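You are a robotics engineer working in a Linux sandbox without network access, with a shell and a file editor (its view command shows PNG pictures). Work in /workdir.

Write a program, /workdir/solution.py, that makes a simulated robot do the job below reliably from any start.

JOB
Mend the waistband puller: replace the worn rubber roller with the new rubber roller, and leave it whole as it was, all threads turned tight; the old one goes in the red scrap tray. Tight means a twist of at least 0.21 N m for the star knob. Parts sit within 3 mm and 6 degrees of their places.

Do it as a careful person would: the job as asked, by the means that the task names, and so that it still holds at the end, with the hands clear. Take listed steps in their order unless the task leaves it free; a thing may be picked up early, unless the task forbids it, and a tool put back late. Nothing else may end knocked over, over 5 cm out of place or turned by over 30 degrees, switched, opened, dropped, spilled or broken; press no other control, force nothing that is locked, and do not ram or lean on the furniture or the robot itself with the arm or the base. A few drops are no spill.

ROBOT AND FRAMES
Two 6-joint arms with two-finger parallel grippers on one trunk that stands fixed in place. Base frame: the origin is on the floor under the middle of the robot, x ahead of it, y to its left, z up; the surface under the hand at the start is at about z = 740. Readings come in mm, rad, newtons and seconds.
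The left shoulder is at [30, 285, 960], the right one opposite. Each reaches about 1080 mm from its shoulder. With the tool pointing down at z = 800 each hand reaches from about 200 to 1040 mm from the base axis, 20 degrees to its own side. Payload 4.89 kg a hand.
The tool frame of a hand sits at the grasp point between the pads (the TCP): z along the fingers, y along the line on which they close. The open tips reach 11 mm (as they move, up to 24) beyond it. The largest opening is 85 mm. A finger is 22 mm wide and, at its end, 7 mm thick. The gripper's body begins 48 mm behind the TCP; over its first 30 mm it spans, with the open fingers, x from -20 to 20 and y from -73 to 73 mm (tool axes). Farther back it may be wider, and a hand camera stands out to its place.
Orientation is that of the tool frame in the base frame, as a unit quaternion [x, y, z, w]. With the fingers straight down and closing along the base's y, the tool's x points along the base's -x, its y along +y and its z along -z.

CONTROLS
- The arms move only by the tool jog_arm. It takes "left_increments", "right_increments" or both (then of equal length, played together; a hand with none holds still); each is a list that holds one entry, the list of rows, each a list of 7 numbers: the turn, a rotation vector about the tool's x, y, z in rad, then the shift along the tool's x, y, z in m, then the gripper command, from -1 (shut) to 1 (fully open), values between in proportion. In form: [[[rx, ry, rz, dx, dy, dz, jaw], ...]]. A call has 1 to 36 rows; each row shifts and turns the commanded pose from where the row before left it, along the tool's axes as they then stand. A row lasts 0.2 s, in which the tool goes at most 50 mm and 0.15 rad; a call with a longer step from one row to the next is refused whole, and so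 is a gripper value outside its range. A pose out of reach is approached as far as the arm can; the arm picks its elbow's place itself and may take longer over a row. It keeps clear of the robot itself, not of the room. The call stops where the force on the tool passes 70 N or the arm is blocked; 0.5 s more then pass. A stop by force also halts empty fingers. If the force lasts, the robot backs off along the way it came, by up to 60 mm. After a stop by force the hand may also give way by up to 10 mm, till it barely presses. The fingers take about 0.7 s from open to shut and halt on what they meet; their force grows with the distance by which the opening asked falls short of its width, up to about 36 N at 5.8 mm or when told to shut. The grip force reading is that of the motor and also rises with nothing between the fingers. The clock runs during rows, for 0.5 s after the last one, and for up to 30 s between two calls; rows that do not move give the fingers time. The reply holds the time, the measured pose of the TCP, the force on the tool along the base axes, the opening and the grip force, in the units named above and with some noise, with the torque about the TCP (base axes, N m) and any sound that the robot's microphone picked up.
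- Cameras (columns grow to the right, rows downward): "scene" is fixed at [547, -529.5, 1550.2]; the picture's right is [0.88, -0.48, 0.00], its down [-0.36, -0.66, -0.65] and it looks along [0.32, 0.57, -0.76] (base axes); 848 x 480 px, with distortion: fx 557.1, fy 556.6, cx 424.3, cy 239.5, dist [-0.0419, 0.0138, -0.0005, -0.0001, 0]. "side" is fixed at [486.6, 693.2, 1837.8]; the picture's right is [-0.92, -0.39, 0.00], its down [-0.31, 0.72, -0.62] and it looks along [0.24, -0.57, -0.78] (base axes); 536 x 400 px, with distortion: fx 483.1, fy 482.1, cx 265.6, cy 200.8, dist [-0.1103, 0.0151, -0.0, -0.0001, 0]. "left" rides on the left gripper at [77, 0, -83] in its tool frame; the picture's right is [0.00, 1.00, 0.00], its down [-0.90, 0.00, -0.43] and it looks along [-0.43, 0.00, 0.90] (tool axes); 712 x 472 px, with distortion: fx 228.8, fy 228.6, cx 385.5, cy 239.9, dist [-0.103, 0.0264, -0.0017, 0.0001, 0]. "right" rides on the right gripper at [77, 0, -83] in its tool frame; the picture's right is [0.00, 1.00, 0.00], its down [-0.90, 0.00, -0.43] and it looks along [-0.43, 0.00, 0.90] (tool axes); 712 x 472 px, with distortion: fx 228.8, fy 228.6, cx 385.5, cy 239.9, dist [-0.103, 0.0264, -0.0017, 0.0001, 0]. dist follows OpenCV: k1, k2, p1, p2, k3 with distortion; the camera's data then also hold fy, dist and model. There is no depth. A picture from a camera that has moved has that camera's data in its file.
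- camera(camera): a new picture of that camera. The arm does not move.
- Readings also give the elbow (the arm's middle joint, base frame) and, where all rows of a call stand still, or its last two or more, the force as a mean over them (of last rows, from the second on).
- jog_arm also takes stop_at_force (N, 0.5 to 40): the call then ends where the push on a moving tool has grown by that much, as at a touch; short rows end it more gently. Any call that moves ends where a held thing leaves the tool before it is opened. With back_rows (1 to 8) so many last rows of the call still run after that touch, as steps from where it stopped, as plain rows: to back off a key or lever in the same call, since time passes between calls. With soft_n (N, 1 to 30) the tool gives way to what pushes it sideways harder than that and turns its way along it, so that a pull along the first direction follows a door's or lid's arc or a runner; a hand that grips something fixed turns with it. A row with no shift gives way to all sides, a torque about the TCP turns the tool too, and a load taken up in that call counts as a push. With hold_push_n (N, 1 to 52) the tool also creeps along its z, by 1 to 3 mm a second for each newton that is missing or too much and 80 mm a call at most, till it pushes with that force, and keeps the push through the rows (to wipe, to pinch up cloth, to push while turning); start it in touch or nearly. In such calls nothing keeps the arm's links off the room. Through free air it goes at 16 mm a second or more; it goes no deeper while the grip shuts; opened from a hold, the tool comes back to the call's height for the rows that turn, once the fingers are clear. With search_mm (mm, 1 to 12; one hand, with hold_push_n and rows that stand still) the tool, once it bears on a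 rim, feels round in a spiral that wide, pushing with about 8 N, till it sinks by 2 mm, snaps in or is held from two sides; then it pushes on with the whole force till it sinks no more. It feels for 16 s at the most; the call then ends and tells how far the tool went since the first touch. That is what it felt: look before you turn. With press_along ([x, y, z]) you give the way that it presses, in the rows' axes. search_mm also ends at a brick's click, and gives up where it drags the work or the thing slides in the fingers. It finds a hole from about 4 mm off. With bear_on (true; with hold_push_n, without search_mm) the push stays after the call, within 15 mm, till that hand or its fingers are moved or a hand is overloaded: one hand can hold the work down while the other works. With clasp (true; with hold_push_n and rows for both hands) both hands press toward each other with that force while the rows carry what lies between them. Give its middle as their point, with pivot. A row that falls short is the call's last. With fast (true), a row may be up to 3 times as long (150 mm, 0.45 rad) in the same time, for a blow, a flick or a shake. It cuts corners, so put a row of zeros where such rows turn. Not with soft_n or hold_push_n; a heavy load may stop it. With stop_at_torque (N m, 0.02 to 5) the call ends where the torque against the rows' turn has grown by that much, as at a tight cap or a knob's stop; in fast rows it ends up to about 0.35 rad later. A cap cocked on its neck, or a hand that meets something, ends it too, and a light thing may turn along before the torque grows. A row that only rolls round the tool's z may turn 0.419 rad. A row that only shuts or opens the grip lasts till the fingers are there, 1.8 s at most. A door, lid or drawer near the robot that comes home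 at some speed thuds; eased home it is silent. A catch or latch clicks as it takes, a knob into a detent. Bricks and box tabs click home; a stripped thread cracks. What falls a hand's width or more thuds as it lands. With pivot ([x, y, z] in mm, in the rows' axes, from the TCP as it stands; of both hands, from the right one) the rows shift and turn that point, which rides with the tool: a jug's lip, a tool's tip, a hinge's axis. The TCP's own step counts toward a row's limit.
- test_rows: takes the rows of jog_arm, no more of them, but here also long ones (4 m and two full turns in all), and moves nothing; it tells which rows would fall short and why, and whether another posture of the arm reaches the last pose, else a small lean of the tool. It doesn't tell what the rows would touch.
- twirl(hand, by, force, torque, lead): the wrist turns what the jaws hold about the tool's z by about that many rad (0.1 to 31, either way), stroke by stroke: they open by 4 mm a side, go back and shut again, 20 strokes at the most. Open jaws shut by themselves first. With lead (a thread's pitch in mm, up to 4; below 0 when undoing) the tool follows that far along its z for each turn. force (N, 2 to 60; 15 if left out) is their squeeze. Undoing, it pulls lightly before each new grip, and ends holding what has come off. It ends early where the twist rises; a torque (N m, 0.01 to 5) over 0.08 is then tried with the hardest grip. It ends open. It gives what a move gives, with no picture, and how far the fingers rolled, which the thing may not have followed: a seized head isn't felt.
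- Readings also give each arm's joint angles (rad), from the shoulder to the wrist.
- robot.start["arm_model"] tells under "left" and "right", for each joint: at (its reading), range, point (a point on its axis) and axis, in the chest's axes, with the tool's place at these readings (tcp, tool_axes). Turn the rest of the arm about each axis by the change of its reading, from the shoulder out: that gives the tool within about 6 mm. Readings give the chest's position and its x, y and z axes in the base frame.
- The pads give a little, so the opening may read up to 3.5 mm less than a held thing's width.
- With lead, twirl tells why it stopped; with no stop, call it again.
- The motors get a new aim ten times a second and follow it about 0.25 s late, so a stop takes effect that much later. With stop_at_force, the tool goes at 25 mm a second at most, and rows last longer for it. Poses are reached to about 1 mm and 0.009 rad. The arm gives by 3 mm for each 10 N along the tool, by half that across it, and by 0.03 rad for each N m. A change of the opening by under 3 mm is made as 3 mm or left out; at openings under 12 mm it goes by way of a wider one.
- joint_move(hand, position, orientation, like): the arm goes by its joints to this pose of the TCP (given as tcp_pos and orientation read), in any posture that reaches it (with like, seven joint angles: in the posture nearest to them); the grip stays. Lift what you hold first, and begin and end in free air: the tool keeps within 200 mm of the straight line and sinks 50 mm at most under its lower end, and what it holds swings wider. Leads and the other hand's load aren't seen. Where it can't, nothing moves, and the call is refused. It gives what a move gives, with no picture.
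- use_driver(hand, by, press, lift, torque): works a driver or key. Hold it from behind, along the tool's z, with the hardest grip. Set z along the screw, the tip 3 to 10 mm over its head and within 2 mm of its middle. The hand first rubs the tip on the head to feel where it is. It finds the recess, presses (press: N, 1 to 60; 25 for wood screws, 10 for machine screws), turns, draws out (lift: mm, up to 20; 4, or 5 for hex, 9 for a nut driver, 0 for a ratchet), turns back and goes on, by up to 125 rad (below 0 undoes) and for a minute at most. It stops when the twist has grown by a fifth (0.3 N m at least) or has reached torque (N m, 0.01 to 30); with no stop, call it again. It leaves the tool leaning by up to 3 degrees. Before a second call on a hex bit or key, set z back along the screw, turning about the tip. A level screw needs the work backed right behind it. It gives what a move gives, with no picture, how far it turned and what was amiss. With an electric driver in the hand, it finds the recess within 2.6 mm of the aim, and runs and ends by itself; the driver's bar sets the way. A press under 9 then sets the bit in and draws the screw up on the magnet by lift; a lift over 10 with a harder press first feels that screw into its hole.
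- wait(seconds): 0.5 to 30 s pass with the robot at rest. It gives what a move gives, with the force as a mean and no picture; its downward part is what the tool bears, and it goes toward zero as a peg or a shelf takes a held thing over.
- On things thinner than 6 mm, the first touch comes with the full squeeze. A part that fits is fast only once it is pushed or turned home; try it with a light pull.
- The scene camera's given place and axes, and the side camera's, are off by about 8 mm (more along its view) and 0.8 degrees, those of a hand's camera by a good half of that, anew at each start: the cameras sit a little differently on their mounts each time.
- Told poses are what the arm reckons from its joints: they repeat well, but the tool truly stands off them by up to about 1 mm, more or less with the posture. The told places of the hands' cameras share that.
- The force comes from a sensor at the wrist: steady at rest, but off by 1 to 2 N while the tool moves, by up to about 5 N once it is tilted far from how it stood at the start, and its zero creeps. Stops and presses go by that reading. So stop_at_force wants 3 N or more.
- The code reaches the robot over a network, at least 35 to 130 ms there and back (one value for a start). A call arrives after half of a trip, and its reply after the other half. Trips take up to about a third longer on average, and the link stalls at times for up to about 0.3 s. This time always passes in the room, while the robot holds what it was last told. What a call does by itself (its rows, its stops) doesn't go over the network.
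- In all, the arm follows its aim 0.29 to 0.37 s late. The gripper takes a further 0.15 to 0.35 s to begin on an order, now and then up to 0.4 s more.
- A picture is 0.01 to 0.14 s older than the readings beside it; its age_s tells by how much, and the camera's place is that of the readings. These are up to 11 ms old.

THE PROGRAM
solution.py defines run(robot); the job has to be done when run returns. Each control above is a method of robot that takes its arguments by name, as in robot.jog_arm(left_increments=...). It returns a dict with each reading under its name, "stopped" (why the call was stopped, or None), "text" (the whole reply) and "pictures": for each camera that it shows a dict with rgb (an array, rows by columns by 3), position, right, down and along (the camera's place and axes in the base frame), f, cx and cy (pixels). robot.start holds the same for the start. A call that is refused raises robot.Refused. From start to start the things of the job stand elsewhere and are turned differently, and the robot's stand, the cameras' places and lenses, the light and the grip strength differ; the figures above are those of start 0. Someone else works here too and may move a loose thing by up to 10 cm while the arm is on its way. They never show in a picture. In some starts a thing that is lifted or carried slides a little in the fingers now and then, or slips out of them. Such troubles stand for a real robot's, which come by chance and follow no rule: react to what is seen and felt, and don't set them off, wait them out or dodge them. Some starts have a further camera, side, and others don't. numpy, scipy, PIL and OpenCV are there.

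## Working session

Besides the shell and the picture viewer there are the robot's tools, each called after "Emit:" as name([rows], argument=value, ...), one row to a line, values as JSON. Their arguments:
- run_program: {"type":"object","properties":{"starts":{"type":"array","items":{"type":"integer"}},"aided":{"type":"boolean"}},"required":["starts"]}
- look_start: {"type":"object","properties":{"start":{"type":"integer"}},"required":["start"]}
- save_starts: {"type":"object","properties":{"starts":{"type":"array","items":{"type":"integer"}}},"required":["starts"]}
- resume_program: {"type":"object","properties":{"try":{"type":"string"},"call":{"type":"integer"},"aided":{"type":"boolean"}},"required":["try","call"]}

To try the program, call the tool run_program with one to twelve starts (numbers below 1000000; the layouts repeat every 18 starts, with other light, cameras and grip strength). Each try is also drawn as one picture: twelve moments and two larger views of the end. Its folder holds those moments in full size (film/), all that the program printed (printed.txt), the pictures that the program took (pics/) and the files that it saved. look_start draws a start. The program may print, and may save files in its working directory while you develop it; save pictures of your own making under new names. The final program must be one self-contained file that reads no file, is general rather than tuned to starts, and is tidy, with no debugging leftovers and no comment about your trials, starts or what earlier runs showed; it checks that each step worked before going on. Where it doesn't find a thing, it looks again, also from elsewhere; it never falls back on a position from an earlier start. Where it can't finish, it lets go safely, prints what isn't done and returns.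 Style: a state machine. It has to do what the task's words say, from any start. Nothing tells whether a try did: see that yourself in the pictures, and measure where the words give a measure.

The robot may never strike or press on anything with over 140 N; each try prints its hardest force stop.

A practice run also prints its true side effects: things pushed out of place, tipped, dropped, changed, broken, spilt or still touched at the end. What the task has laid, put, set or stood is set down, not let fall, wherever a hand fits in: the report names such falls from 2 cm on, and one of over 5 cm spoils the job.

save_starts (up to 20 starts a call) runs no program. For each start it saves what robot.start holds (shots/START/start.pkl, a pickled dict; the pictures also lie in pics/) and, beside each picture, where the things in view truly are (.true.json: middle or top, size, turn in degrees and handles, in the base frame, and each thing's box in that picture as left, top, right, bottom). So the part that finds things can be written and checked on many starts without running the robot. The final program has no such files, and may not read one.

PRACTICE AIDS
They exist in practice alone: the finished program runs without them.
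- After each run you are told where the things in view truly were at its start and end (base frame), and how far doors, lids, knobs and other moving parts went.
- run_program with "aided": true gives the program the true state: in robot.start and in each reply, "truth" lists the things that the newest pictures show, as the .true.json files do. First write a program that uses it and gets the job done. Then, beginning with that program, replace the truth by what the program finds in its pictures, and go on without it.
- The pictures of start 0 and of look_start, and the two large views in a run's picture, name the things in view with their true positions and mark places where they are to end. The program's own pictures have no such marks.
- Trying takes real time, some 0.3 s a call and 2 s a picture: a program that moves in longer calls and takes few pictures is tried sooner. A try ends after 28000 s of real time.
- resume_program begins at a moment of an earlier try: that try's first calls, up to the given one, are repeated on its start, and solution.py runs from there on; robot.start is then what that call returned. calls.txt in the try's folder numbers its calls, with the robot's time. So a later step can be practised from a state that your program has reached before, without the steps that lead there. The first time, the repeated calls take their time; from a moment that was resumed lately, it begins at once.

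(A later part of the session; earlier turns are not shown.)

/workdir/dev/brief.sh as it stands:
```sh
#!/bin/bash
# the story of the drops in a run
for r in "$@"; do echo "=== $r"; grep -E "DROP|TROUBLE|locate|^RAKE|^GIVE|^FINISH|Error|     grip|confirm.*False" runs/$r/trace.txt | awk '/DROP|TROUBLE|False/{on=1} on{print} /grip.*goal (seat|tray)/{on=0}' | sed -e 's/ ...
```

View /workdir/runs/017_start2/film.png

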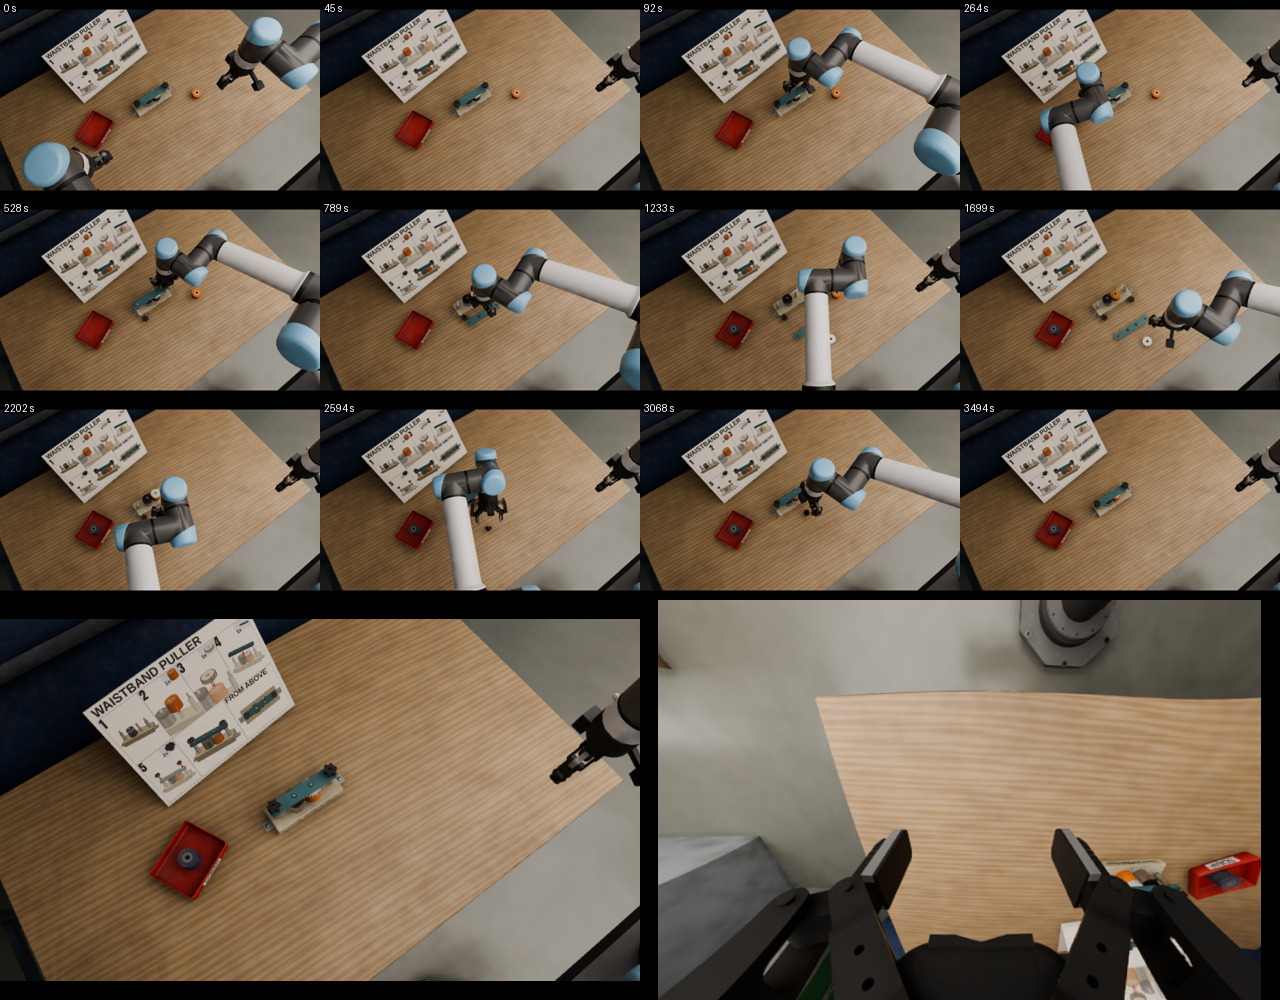

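```bash
cd /workdir && n=$(grep -n "nothing under" runs/017_start2/trace.txt | head -1 | cut -d: -f1); sed -n "$((n-22)),$((n+12))p" runs/017_start2/trace.txt | cut -c1-200;  dev/brief.sh 017_start11 | cut -c1-170 | grep -v "grip" | head -36; dev/brief.sh 017_start15 | cut -c1-150 | grep -v "grip" | head -75
```

```text
     #732 picture 176
     locate first star knob True table (array([658.2,  17.2, 755.1]), 'lean 90', -29) match 0.97 true [] cpu 4
CHOOSE t=2566 #732 first star knob -> table
PLAN t=2566 #732 first star knob -> table
     grip left yaw -29 tilt -0.66 open 49 goal table cpu 16.2
APPROACH t=2566 #732 first star knob -> table
     #734 picture 177
     confirm first star knob table True match 0.93
     est table [658.2  17.4 755.1] yaw -29.4 lean 90.0 hold None true None
TAKE t=2594 #734 first star knob -> table
     #737 jog_arm l {'stop_at_force': 5.0} [664.4, 13.8, 768.4] F [-0.7, 0.1, -0.2] Tz -0.05 open 49.2 
     #739 picture 178
     hold NEW [-2.1  0.1 15.1] lean 88.5 sharp 0.81 true None cpu 0.2
     est hand [658.   17.7 755.2] yaw 143.2 lean 88.5 hold [-2.1  0.1 15.1] true None
LIFT t=2606 #739 first star knob -> table
     #740 jog_arm l {'stop_at_force': 15} [664.4, 13.8, 881.5] F [-0.7, -0.1, -1.4] Tz -0.08 open 30.8 
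CARRY t=2613 #740 first star knob -> table
     #744 picture 179
     hold kept [-2.1  0.1 15.1] lean 0.4 sharp 0.80 true None cpu 0.4
     est hand [661.2  19.5 874.1] yaw 72.2 lean 0.4 hold [-2.1  0.1 15.1] true None
SET_DOWN t=2620 #744 first star knob -> table
     #746 jog_arm l {'stop_at_force': 4} [649.9, 25.4, 763.7] F [0.2, -0.9, 0.5] Tz 0.1 open 30.8 
  TROUBLE there is nothing under the first star knob
RECOVER t=2629 #746 first star knob -> table
     #747 jog_arm l {'stop_at_force': 15} [648.9, 25.9, 880.3] F [0.7, -0.4, -1.3] Tz 0.02 open 30.8 
CARRY t=2636 #747 first star knob -> table
     #751 picture 180
     hold kept [-2.1  0.1 15.1] lean 0.2 sharp 0.78 true None cpu 0.4
     est hand [660.5  20.9 874. ] yaw 72.2 lean 0.2 hold [-2.1  0.1 15.1] true None
SET_DOWN t=2640 #751 first star knob -> table
     #753 jog_arm l {'stop_at_force': 4} [650.1, 26.1, 763.7] F [1.1, -1.0, -0.8] Tz 0.06 open 30.8 
  TROUBLE there is nothing under the first star knob
RECOVER t=2649 #753 first star knob -> table
     #754 jog_arm l {'stop_at_force': 15} [649.0, 26.5, 881.0] F [0.7, -0.5, -1.1] Tz 0.0 open 30.8 
CARRY t=2656 #754 first star knob -> table
=== 017_start11
 DROP ('first knob', False) at 32
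 locate first knob True astray (([771.9, -18.7, 752.8]), 'lean 43', 132) match 0.98 true [([772, -19, 752], 26, 40), ([870, -177, 832], -90, 0)] 
 locate first knob True table (([679.4, -55.8, 749.7]), 'lean 0', None) match 1.00 true [([679, -56, 749], 111, 0), ([870, -177, 832], -90, 0)] 
 DROP ('second knob', False) at 56
 locate second knob True table (([ 797.8, -134.2, 749.7]), 'lean 0', None) match 1.00 true [([679, -56, 749], 111, 0), ([798, -134, 749], -58, 0)] 
 DROP ('bearing plate', False) at 29
 locate bearing plate True table (([ 798.2, -103.8, 745. ]), 'lean 0', -79) match 0.98 true [([798, -104, 745], -79, 0)] 
 DROP ('nylon gear', False) at 14
 locate nylon gear True astray (([ 776.8, -128.2, 770.6]), 'lean 68', -7) match 0.96 true [([777, -128, 770], -89, 69)] 
RAKE t=917 #164 nylon gear -> table
 locate nylon gear True astray (([ 776.1, -120.7, 771.3]), 'lean 62', 12) match 0.99 true [([776, -120, 770], -85, 62)] 
RAKE t=981 #182 nylon gear -> table
 locate nylon gear True astray (([ 777.1, -115.8, 770.7]), 'lean 56', 34) match 0.97 true [([777, -115, 770], -80, 56)] 
 TROUBLE the right arm stopped on its way (stopped in row 14 (right hand): the held thing left the tool; the commanded pose is now the measured one)
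 locate nylon gear True astray (([ 775.9, -113.5, 763.2]), 'lean 89', 169) match 0.89 true [([776, -114, 763], -101, 90)] 
RAKE t=1107 #220 nylon gear -> table
 locate nylon gear True astray (([766. , -95.8, 764.1]), 'lean 64', 10) match 0.92 true [([767, -96, 763], 158, 64)] 
RAKE t=1174 #240 nylon gear -> table
 locate nylon gear True astray (([761.5, -89. , 761.5]), 'lean 51', 37) match 0.96 true [([762, -89, 761], 158, 51)] 
RAKE t=1235 #256 nylon gear -> table
 locate nylon gear True table (([760.2, -77.7, 746.2]), 'lean 0', None) match 0.98 true [([760, -78, 746], 162, 0)] 
 DROP ('worn roller', False) at 27
 locate worn roller True table (([ 759.9, -124.4, 758.2]), 'lean 0', None) match 0.79 true [] 
RAKE t=1556 #348 worn roller -> table
 locate worn roller True table (([ 762. , -174.7, 763.2]), 'lean 90', 93) match 0.92 true [([762, -175, 763], -177, 90)] 
 TROUBLE the right arm stopped on its way (stopped in row 7 (right hand): the held thing left the tool; the commanded pose is now the measured one)
 locate new roller True table (([ 715.9, -154.1, 758.3]), 'lean 0', None) match 1.00 true [([716, -154, 758], 53, 0)] 
 TROUBLE something is in the way of the fingers at the nylon gear
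 locate nylon gear True table (([756.4, -68.2, 746.2]), 'lean 0', None) match 1.00 true [([756, -68, 746], 155, 0)] 
 TROUBLE something is in the way of the fingers at the nylon gear
 locate nylon gear True table (([756.4, -68.3, 746.2]), 'lean 0', None) match 1.00 true [([756, -68, 746], 155, 0)] 
 TROUBLE something is in the way of the fingers at the nylon gear
 locate nylon gear True table (([756.6, -68.5, 746.2]), 'lean 0', None) match 1.00 true [([756, -68, 746], 155, 0)] 
 TROUBLE something is in the way of the fingers at the nylon gear
 locate nylon gear True table (([756.6, -68.5, 746.2]), 'lean 0', None) match 1.00 true [([756, -68, 746], 155, 0)] 
=== 017_start15
 DROP ('first knob', False) at 64
 locate first knob True table (([699.3, 143. , 755.9]), 'lean 90', 15) match 0.71 true [([700, 142, 749], 96, 180), ([820, -27, 832], -90, 0)] 
 confirm first knob table False match 0.55
 locate first knob True table (([700.6, 142.5, 750. ]), 'lean 180', None) match 0.93 true [([700, 142, 749], 96, 180), ([820, -27, 832], -90, 0)] 
 TROUBLE there is nothing under the first knob
 TROUBLE the left arm stopped on its way (stopped in row 30 (left hand): the held thing left the tool; the commanded pose is now the measured one)
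 locate first knob True table (([695.3, 138.9, 750. ]), 'lean 0', None) match 0.88 true [([697, 139, 752], 96, 40), ([820, -27, 832], -90, 0)] 
 DROP ('second knob', False) at 69
 locate second knob True table (([729.4, -64.5, 750. ]), 'lean 180', None) match 0.96 true [] 
 locate second knob True table (([710.2, -86.9, 756. ]), 'lean 90', 121) match 0.90 true [([697, 139, 752], 96, 40), ([711, -85, 755], -149, 90)] 
 locate second knob True astray (([729.3, -73.3, 754.7]), 'lean 44', 34) match 0.93 true [([697, 139, 752], 96, 40), ([729, -72, 752], 105, 40)] 
 TROUBLE the right arm stopped on its way (stopped in row 25 (right hand): the held thing left the tool; the commanded pose is now the measured one)
 locate second knob True table (([720.6, -85.6, 750.1]), 'lean 0', None) match 0.96 true [([697, 139, 752], 96, 40), ([721, -84, 749], 98, 0)] 
 DROP ('bearing plate', False) at 29
 locate bearing plate True table (([734.7, 56.2, 745.5]), 'lean 0', -93) match 0.99 true [([735, 56, 745], -93, 180)] 
 DROP ('nylon gear', False) at 58
 locate nylon gear True astray (([757.9, 25.8, 754.5]), 'lean 20', -2) match 0.96 true [] 
 locate nylon gear True table (([640.9, 40.1, 746.6]), 'lean 0', None) match 0.97 true [] 
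 DROP ('worn roller', False) at 68
 locate worn roller True astray (([733. , 23.1, 769.1]), 'lean 0', None) match 0.95 true [([733, 23, 768], -79, 0)] 
 DROP ('new roller', True) at 9
 locate new roller True table (([691.1, 45.6, 758.8]), 'lean 0', None) match 0.98 true [([691, 46, 758], 84, 0)] 
 locate new roller True table (([691. , 45.4, 758.7]), 'lean 0', None) match 0.99 true [([691, 46, 758], 84, 0)] 
 TROUBLE the left arm stopped on its way (stopped in row 18 (left hand): the held thing left the tool; the commanded pose is now the measured one)
 locate nylon gear True table (([588.7, 32.6, 746.6]), 'lean 0', None) match 0.98 true [([588, 33, 746], -142, 0)] 
 DROP ('nylon gear', True) at 2
 locate nylon gear True astray (([760.7, 13.6, 754. ]), 'lean 16', -2) match 0.98 true [] 
 locate nylon gear True table (([639.6, 40.6, 746.6]), 'lean 0', None) match 0.99 true [([639, 41, 746], -53, 180)] 
 TROUBLE the left arm stopped on its way (stopped in row 18 (left hand): the held thing left the tool; the commanded pose is now the measured one)
 locate nylon gear True table (([639.3, 41.7, 746.6]), 'lean 0', None) match 0.98 true [([639, 42, 746], -65, 180)] 
```

```bash
cd /workdir && dev/brief.sh 017_start15 | cut -c1-170 | tail -n +52 | head -60; grep -n -B12 -A1 "TROUBLE.*row 18" runs/017_start15/trace.txt | grep -v picture | cut -c1-190 | head -40; grep "table 7" runs/017_start15/trace.txt
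```

```text
423-     grip left yaw -90 tilt 0.00 open 64 goal seat cpu 1.2
424-APPROACH t=1660 #396 nylon gear -> seat
426-     confirm nylon gear table True match 0.96
427-     est table [594.7  30.1 746.6] yaw -105.3 lean 0.0 hold None true ([595.0, 30.0, 746.0], -127.0, 0)
428-TAKE t=1665 #398 nylon gear -> seat
429-     #401 jog_arm l {'stop_at_force': 5.0} [594.7, 29.8, 764.3] F [-0.2, 0.3, 0.3] Tz -0.01 open 64.0 
431-     hold NEW [ 0.5 -0.3 17.8] lean 0.2 sharp 0.62 true (array([ 0.1, -0.5, 18.5]), 0) cpu 0.2
432-     est hand [594.2  30.4 746.7] yaw -105.4 lean 0.2 hold [ 0.5 -0.3 17.8] true ([594.0, 30.0, 746.0], -127.0, 0)
433-LIFT t=1678 #403 nylon gear -> seat
434-     #404 jog_arm l {'stop_at_force': 40} [594.1, 29.8, 830.6] F [-0.4, 0.3, -0.5] Tz -0.02 open 25.6 stopped in row 18 (left hand): the held thing left the tool; the commanded pose is n
435:  TROUBLE the left arm stopped on its way (stopped in row 18 (left hand): the held thing left the tool; the commanded pose is now the measured one)
436-RECOVER t=1682 #404 nylon gear -> seat
--
501-     grip left yaw -105 tilt 0.00 open 64 goal seat cpu 1.3
502-APPROACH t=1868 #467 nylon gear -> seat
504-     confirm nylon gear table True match 0.93
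505-     est table [639.3  40.3 746.6] yaw -107.7 lean 0.0 hold None true ([639.0, 41.0, 746.0], -53.0, 180)
506-TAKE t=1886 #470 nylon gear -> seat
507-     #473 jog_arm l {'stop_at_force': 5.0} [639.6, 40.6, 764.5] F [-0.2, 0.1, 0.5] Tz -0.01 open 64.3 
509-     hold NEW [-0.2 -0.3 18.1] lean 0.0 sharp 0.57 true (array([ 0.4, -0.3, 18.7]), 180) cpu 0.2
510-     est hand [638.9  40.5 746.6] yaw -107.9 lean 0.0 hold [-0.2 -0.3 18.1] true ([639.0, 41.0, 746.0], -53.0, 180)
511-LIFT t=1898 #475 nylon gear -> seat
512-     #476 jog_arm l {'stop_at_force': 40} [638.8, 40.6, 833.0] F [-0.4, 0.3, -0.8] Tz -0.03 open 22.1 stopped in row 18 (left hand): the held thing left the tool; the commanded pose is n
513:  TROUBLE the left arm stopped on its way (stopped in row 18 (left hand): the held thing left the tool; the commanded pose is now the measured one)
514-RECOVER t=1903 #476 nylon gear -> seat
     table 740.5 puller [820.3  50.  740.5] -90.16 card (array([1038.8,   35.5,  873. ]), -4) [('new roller', 'table', array([ 763.5, -257.4,  758.5])), ('scrap tray', 'table', array([860.9, 282.6, 755.5]))]
```

View /workdir/runs/017_start15/film.png

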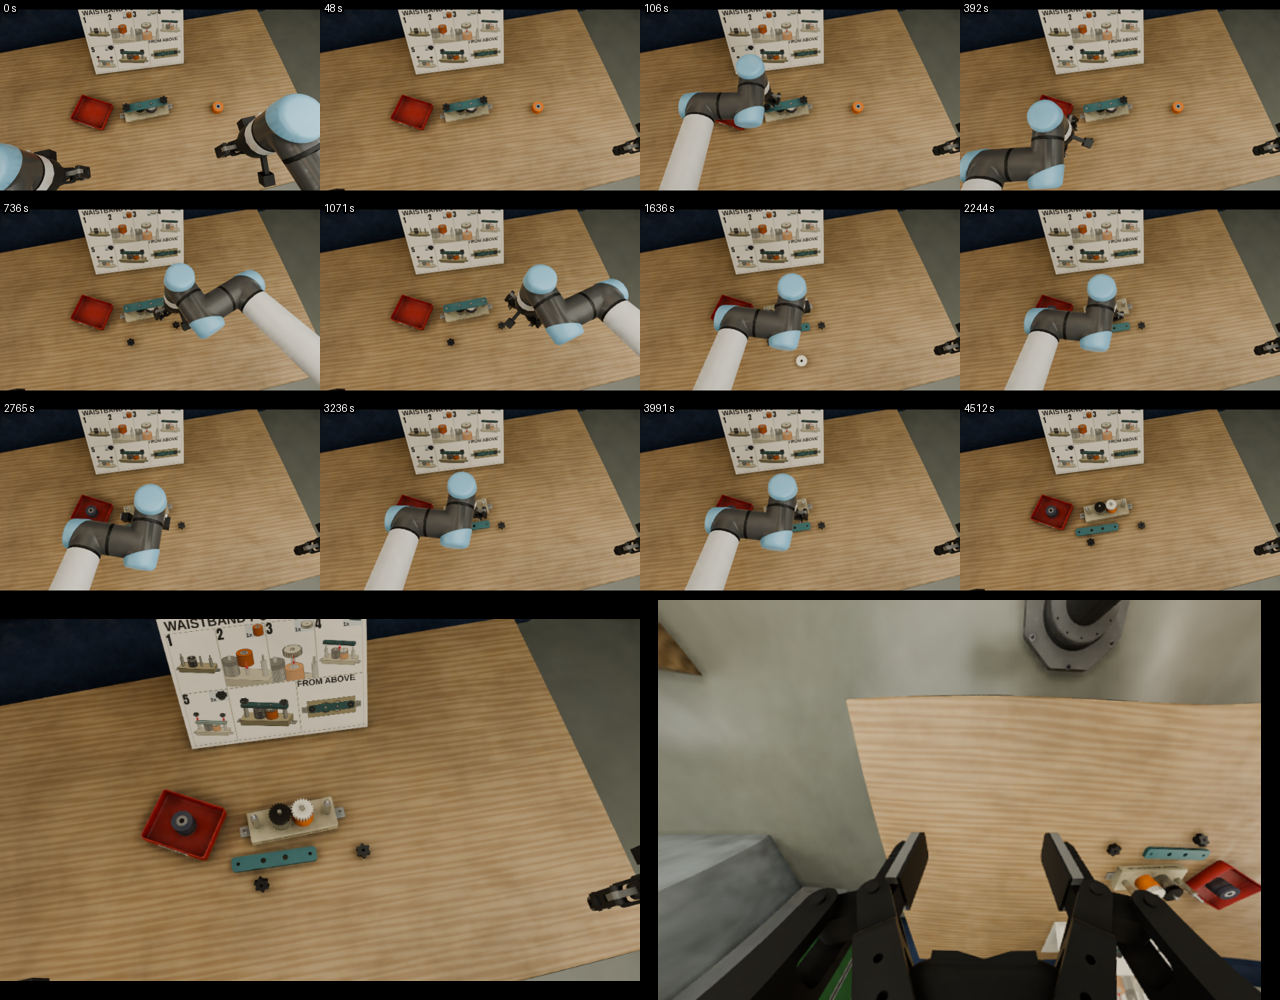

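```bash
cd /workdir && sed -n 535,600p runs/017_start15/trace.txt | grep -v picture | cut -c1-190; grep -n -B14 -A1 "TROUBLE.*row 25" runs/017_start15/trace.txt | grep -v picture | cut -c1-190;  grep -n -B22 -A1 "TROUBLE.*row 30" runs/017_start15/trace.txt | grep -v picture | cut -c1-190
```

```text
LIFT t=1962 #496 nylon gear -> seat
     #497 jog_arm l {'stop_at_force': 40} [638.9, 41.5, 881.0] F [-0.4, 0.6, -1.2] Tz -0.04 open 45.4 
CARRY t=1970 #497 nylon gear -> seat
     hold kept [ 0.8 -0.3 17.8] lean 0.4 sharp 0.60 true (array([ 0.7,  0.1, 19.2]), 180) cpu 0.5
     est hand [819.6  24.9 865.3] yaw -84.6 lean 0.4 hold [ 0.8 -0.3 17.8] true ([820.0, 25.0, 864.0], -46.0, 180)
INSERT t=1980 #502 nylon gear -> seat
     #504 jog_arm l {'stop_at_force': 6} [820.3, 25.1, 824.7] F [0.4, 0.9, 0.6] Tz -0.02 open 45.4 stopped in row 11 (left hand): touch
     hold kept [ 0.8 -0.3 17.8] lean 0.3 sharp 0.39 true (array([ 1. ,  0. , 18.4]), 180) cpu 0.5
     est hand [819.7  25.7 806.6] yaw -84.7 lean 0.3 hold [ 0.8 -0.3 17.8] true ([820.0, 26.0, 806.0], -46.0, 180)
RELEASE t=1986 #505 nylon gear -> seat
     #507 jog_arm l {'stop_at_force': 10} [820.0, 24.8, 883.4] F [-0.4, 0.7, -0.4] Tz -0.03 open 64.3 
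VERIFY t=1992 #507 nylon gear -> seat
     confirm nylon gear seat True match 0.77
     est seat [819.8  25.4 806.5] yaw -84.5 lean 0.0 hold None true ([820.0, 26.0, 806.0], -46.0, 180)
CHOOSE t=1994 #509 nylon gear -> seat
PLAN t=1994 #509 bearing plate -> seat
RAKE t=1994 #509 bearing plate -> table
     #512 jog_arm l {'stop_at_force': 4} [735.3, 56.2, 774.4] F [0.0, 0.2, 1.8] Tz 0.0 open 0.0 stopped in row 30 (left hand): touch
     #513 jog_arm l {'hold_push_n': 6} [750.1, 108.9, 774.6] F [-1.2, -3.1, 6.1] Tz -0.01 open 0.0 
     #514 jog_arm l {'stop_at_force': 15} [749.7, 110.3, 880.8] F [-0.4, 0.3, 0.3] Tz -0.03 open 0.0 
CHOOSE t=2019 #514 bearing plate -> table
SEARCH t=2019 #514 bearing plate -> table
     locate bearing plate True table (array([748.5, 108.5, 745.5]), 'lean 180', -93) match 0.98 true [([748.0, 109.0, 745.0], -93.0, 180)] cpu 6
CHOOSE t=2047 #528 bearing plate -> table
PLAN t=2047 #528 bearing plate -> table
RAKE t=2047 #528 bearing plate -> table
     #533 jog_arm l {'stop_at_force': 4} [748.9, 108.1, 774.7] F [-0.5, 0.6, 0.9] Tz -0.01 open 0.0 stopped in row 30 (left hand): touch
     #534 jog_arm l {'hold_push_n': 6} [750.5, 54.1, 774.6] F [1.0, 1.8, 5.7] Tz -0.03 open 0.0 
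     #535 jog_arm l {'stop_at_force': 15} [749.6, 53.6, 880.2] F [0.0, 0.2, 0.1] Tz -0.02 open 0.0 
CHOOSE t=2084 #535 bearing plate -> table
SEARCH t=2084 #535 bearing plate -> table
     locate bearing plate True table (array([750.3,  54.7, 745.3]), 'lean 0', -93) match 0.99 true [([750.0, 55.0, 745.0], -93.0, 180)] cpu 6
CHOOSE t=2108 #547 bearing plate -> table
PLAN t=2108 #547 bearing plate -> seat
RAKE t=2108 #547 bearing plate -> table
     #550 jog_arm l {'stop_at_force': 4} [750.3, 54.2, 774.6] F [-0.4, 0.3, 1.5] Tz -0.01 open 0.0 stopped in row 30 (left hand): touch
     #551 jog_arm l {'hold_push_n': 6} [749.8, 108.1, 774.6] F [0.2, -2.6, 5.6] Tz -0.02 open 0.0 
     #552 jog_arm l {'stop_at_force': 15} [750.2, 108.3, 880.9] F [-0.2, 0.9, 0.2] Tz -0.02 open 0.0 
CHOOSE t=2143 #552 bearing plate -> table
SEARCH t=2143 #552 bearing plate -> table
     locate bearing plate True table (array([750.1, 108.6, 745.5]), 'lean 180', -93) match 0.99 true [([750.0, 109.0, 745.0], -93.0, 180)] cpu 5
CHOOSE t=2170 #564 bearing plate -> table
PLAN t=2170 #564 bearing plate -> table
RAKE t=2170 #564 bearing plate -> table
     #567 jog_arm l {'stop_at_force': 4} [749.9, 108.6, 774.4] F [-0.3, 0.0, 0.5] Tz -0.02 open 0.0 stopped in row 30 (left hand): touch
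     #568 jog_arm l {'hold_push_n': 6} [736.5, 55.1, 774.5] F [0.9, 1.9, 5.8] Tz -0.04 open 0.0 
     #569 jog_arm l {'stop_at_force': 15} [736.0, 54.2, 879.9] F [-0.2, 0.5, -0.6] Tz -0.02 open 0.0 
CHOOSE t=2202 #569 bearing plate -> table
SEARCH t=2202 #569 bearing plate -> table
188-     est astray [729.3 -73.3 754.7] yaw -61.7 lean 43.5 hold None true ([729.0, -72.0, 752.0], 105.0, 40)
189-TAKE t=1020 #177 second star knob -> table
190-     #180 jog_arm r {'stop_at_force': 5.0} [729.9, -72.9, 768.6] F [0.1, -0.1, 0.7] Tz 0.0 open 49.3 
192-     hold NEW [-1.4 -0.8 20.6] lean 30.7 sharp 0.60 true (array([-0.3,  0.4, 16.9]), 41) cpu 0.2
193-     est hand [731.4 -72.7 748.3] yaw -58.1 lean 30.7 hold [-1.4 -0.8 20.6] true ([730.0, -72.0, 752.0], 105.0, 41)
194-LIFT t=1031 #182 second star knob -> table
195-     #183 jog_arm r {'stop_at_force': 15} [729.6, -73.0, 881.8] F [0.3, -0.3, -0.3] Tz -0.02 open 32.0 
196-CARRY t=1039 #183 second star knob -> table
198-     hold NEW [-1.2 -1.1 19.4] lean 5.6 sharp 0.62 true (array([ 0.1, -0.1, 17.1]), 13) cpu 0.4
199-     est hand [719.5 -79.7 865.7] yaw -39.8 lean 5.6 hold [-1.2 -1.1 19.4] true ([717.0, -80.0, 867.0], 109.0, 13)
200-SET_DOWN t=1041 #185 second star knob -> table
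201-     #187 jog_arm r {'stop_at_force': 4} [708.4, -84.8, 784.4] F [2.1, 0.5, 2.0] Tz 0.06 open 0.0 stopped in row 25 (right hand): the held thing left the tool; the commanded pose is now 
202:  TROUBLE the right arm stopped on its way (stopped in row 25 (right hand): the held thing left the tool; the commanded pose is now the measured one)
203-RECOVER t=1050 #187 second star knob -> table
60-CHOOSE t=398 #65 first star knob -> table
61-PLAN t=398 #65 first star knob -> table
62-     grip left yaw 15 tilt -0.66 open 49 goal table cpu 10.2
63-APPROACH t=398 #65 first star knob -> table
65-     est table [700.6 142.5 750. ] yaw -103.2 lean 180.0 hold None true ([700.0, 142.0, 749.0], 96.0, 180)
66-TAKE t=417 #67 first star knob -> table
67-     #70 jog_arm l {'stop_at_force': 5.0} [707.9, 144.1, 767.1] F [-0.8, -0.2, 0.3] Tz -0.05 open 49.3 
69-     hold NEW [-4.1 -0.3 17.3] lean 176.3 sharp 0.86 true (array([-4.4,  0.1, 18.8]), 180) cpu 0.2
70-     est hand [700.7 141.7 751.4] yaw -103.2 lean 176.3 hold [-4.1 -0.3 17.3] true ([700.0, 142.0, 750.0], 96.0, 180)
71-LIFT t=429 #72 first star knob -> table
72-     #73 jog_arm l {'stop_at_force': 15} [707.4, 144.2, 881.2] F [-0.5, 0.2, -0.3] Tz -0.04 open 30.7 
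73-CARRY t=436 #73 first star knob -> table
75-     hold kept [-4.1 -0.3 17.3] lean 89.9 sharp 0.88 true (array([-4.6, -0. , 17.7]), 86) cpu 0.0
76-     est hand [700.4 139.7 874.8] yaw 179.7 lean 89.9 hold [-4.1 -0.3 17.3] true ([701.0, 140.0, 875.0], 90.0, 86)
77-SET_DOWN t=442 #75 first star knob -> table
78-     #77 jog_arm l {'stop_at_force': 4} [682.5, 140.7, 774.1] F [1.4, 1.7, 1.2] Tz -0.14 open 30.7 
79-  TROUBLE there is nothing under the first star knob
80-RECOVER t=450 #77 first star knob -> table
81-     #78 jog_arm l {'stop_at_force': 15} [682.4, 140.5, 882.3] F [1.9, 2.5, 0.9] Tz -0.24 open 0.0 heard: thud | stopped in row 30 (left hand): the held thing left the tool; the commanded
82:  TROUBLE the left arm stopped on its way (stopped in row 30 (left hand): the held thing left the tool; the commanded pose is now the measured one)
83-RECOVER t=456 #78 first star knob -> table
```

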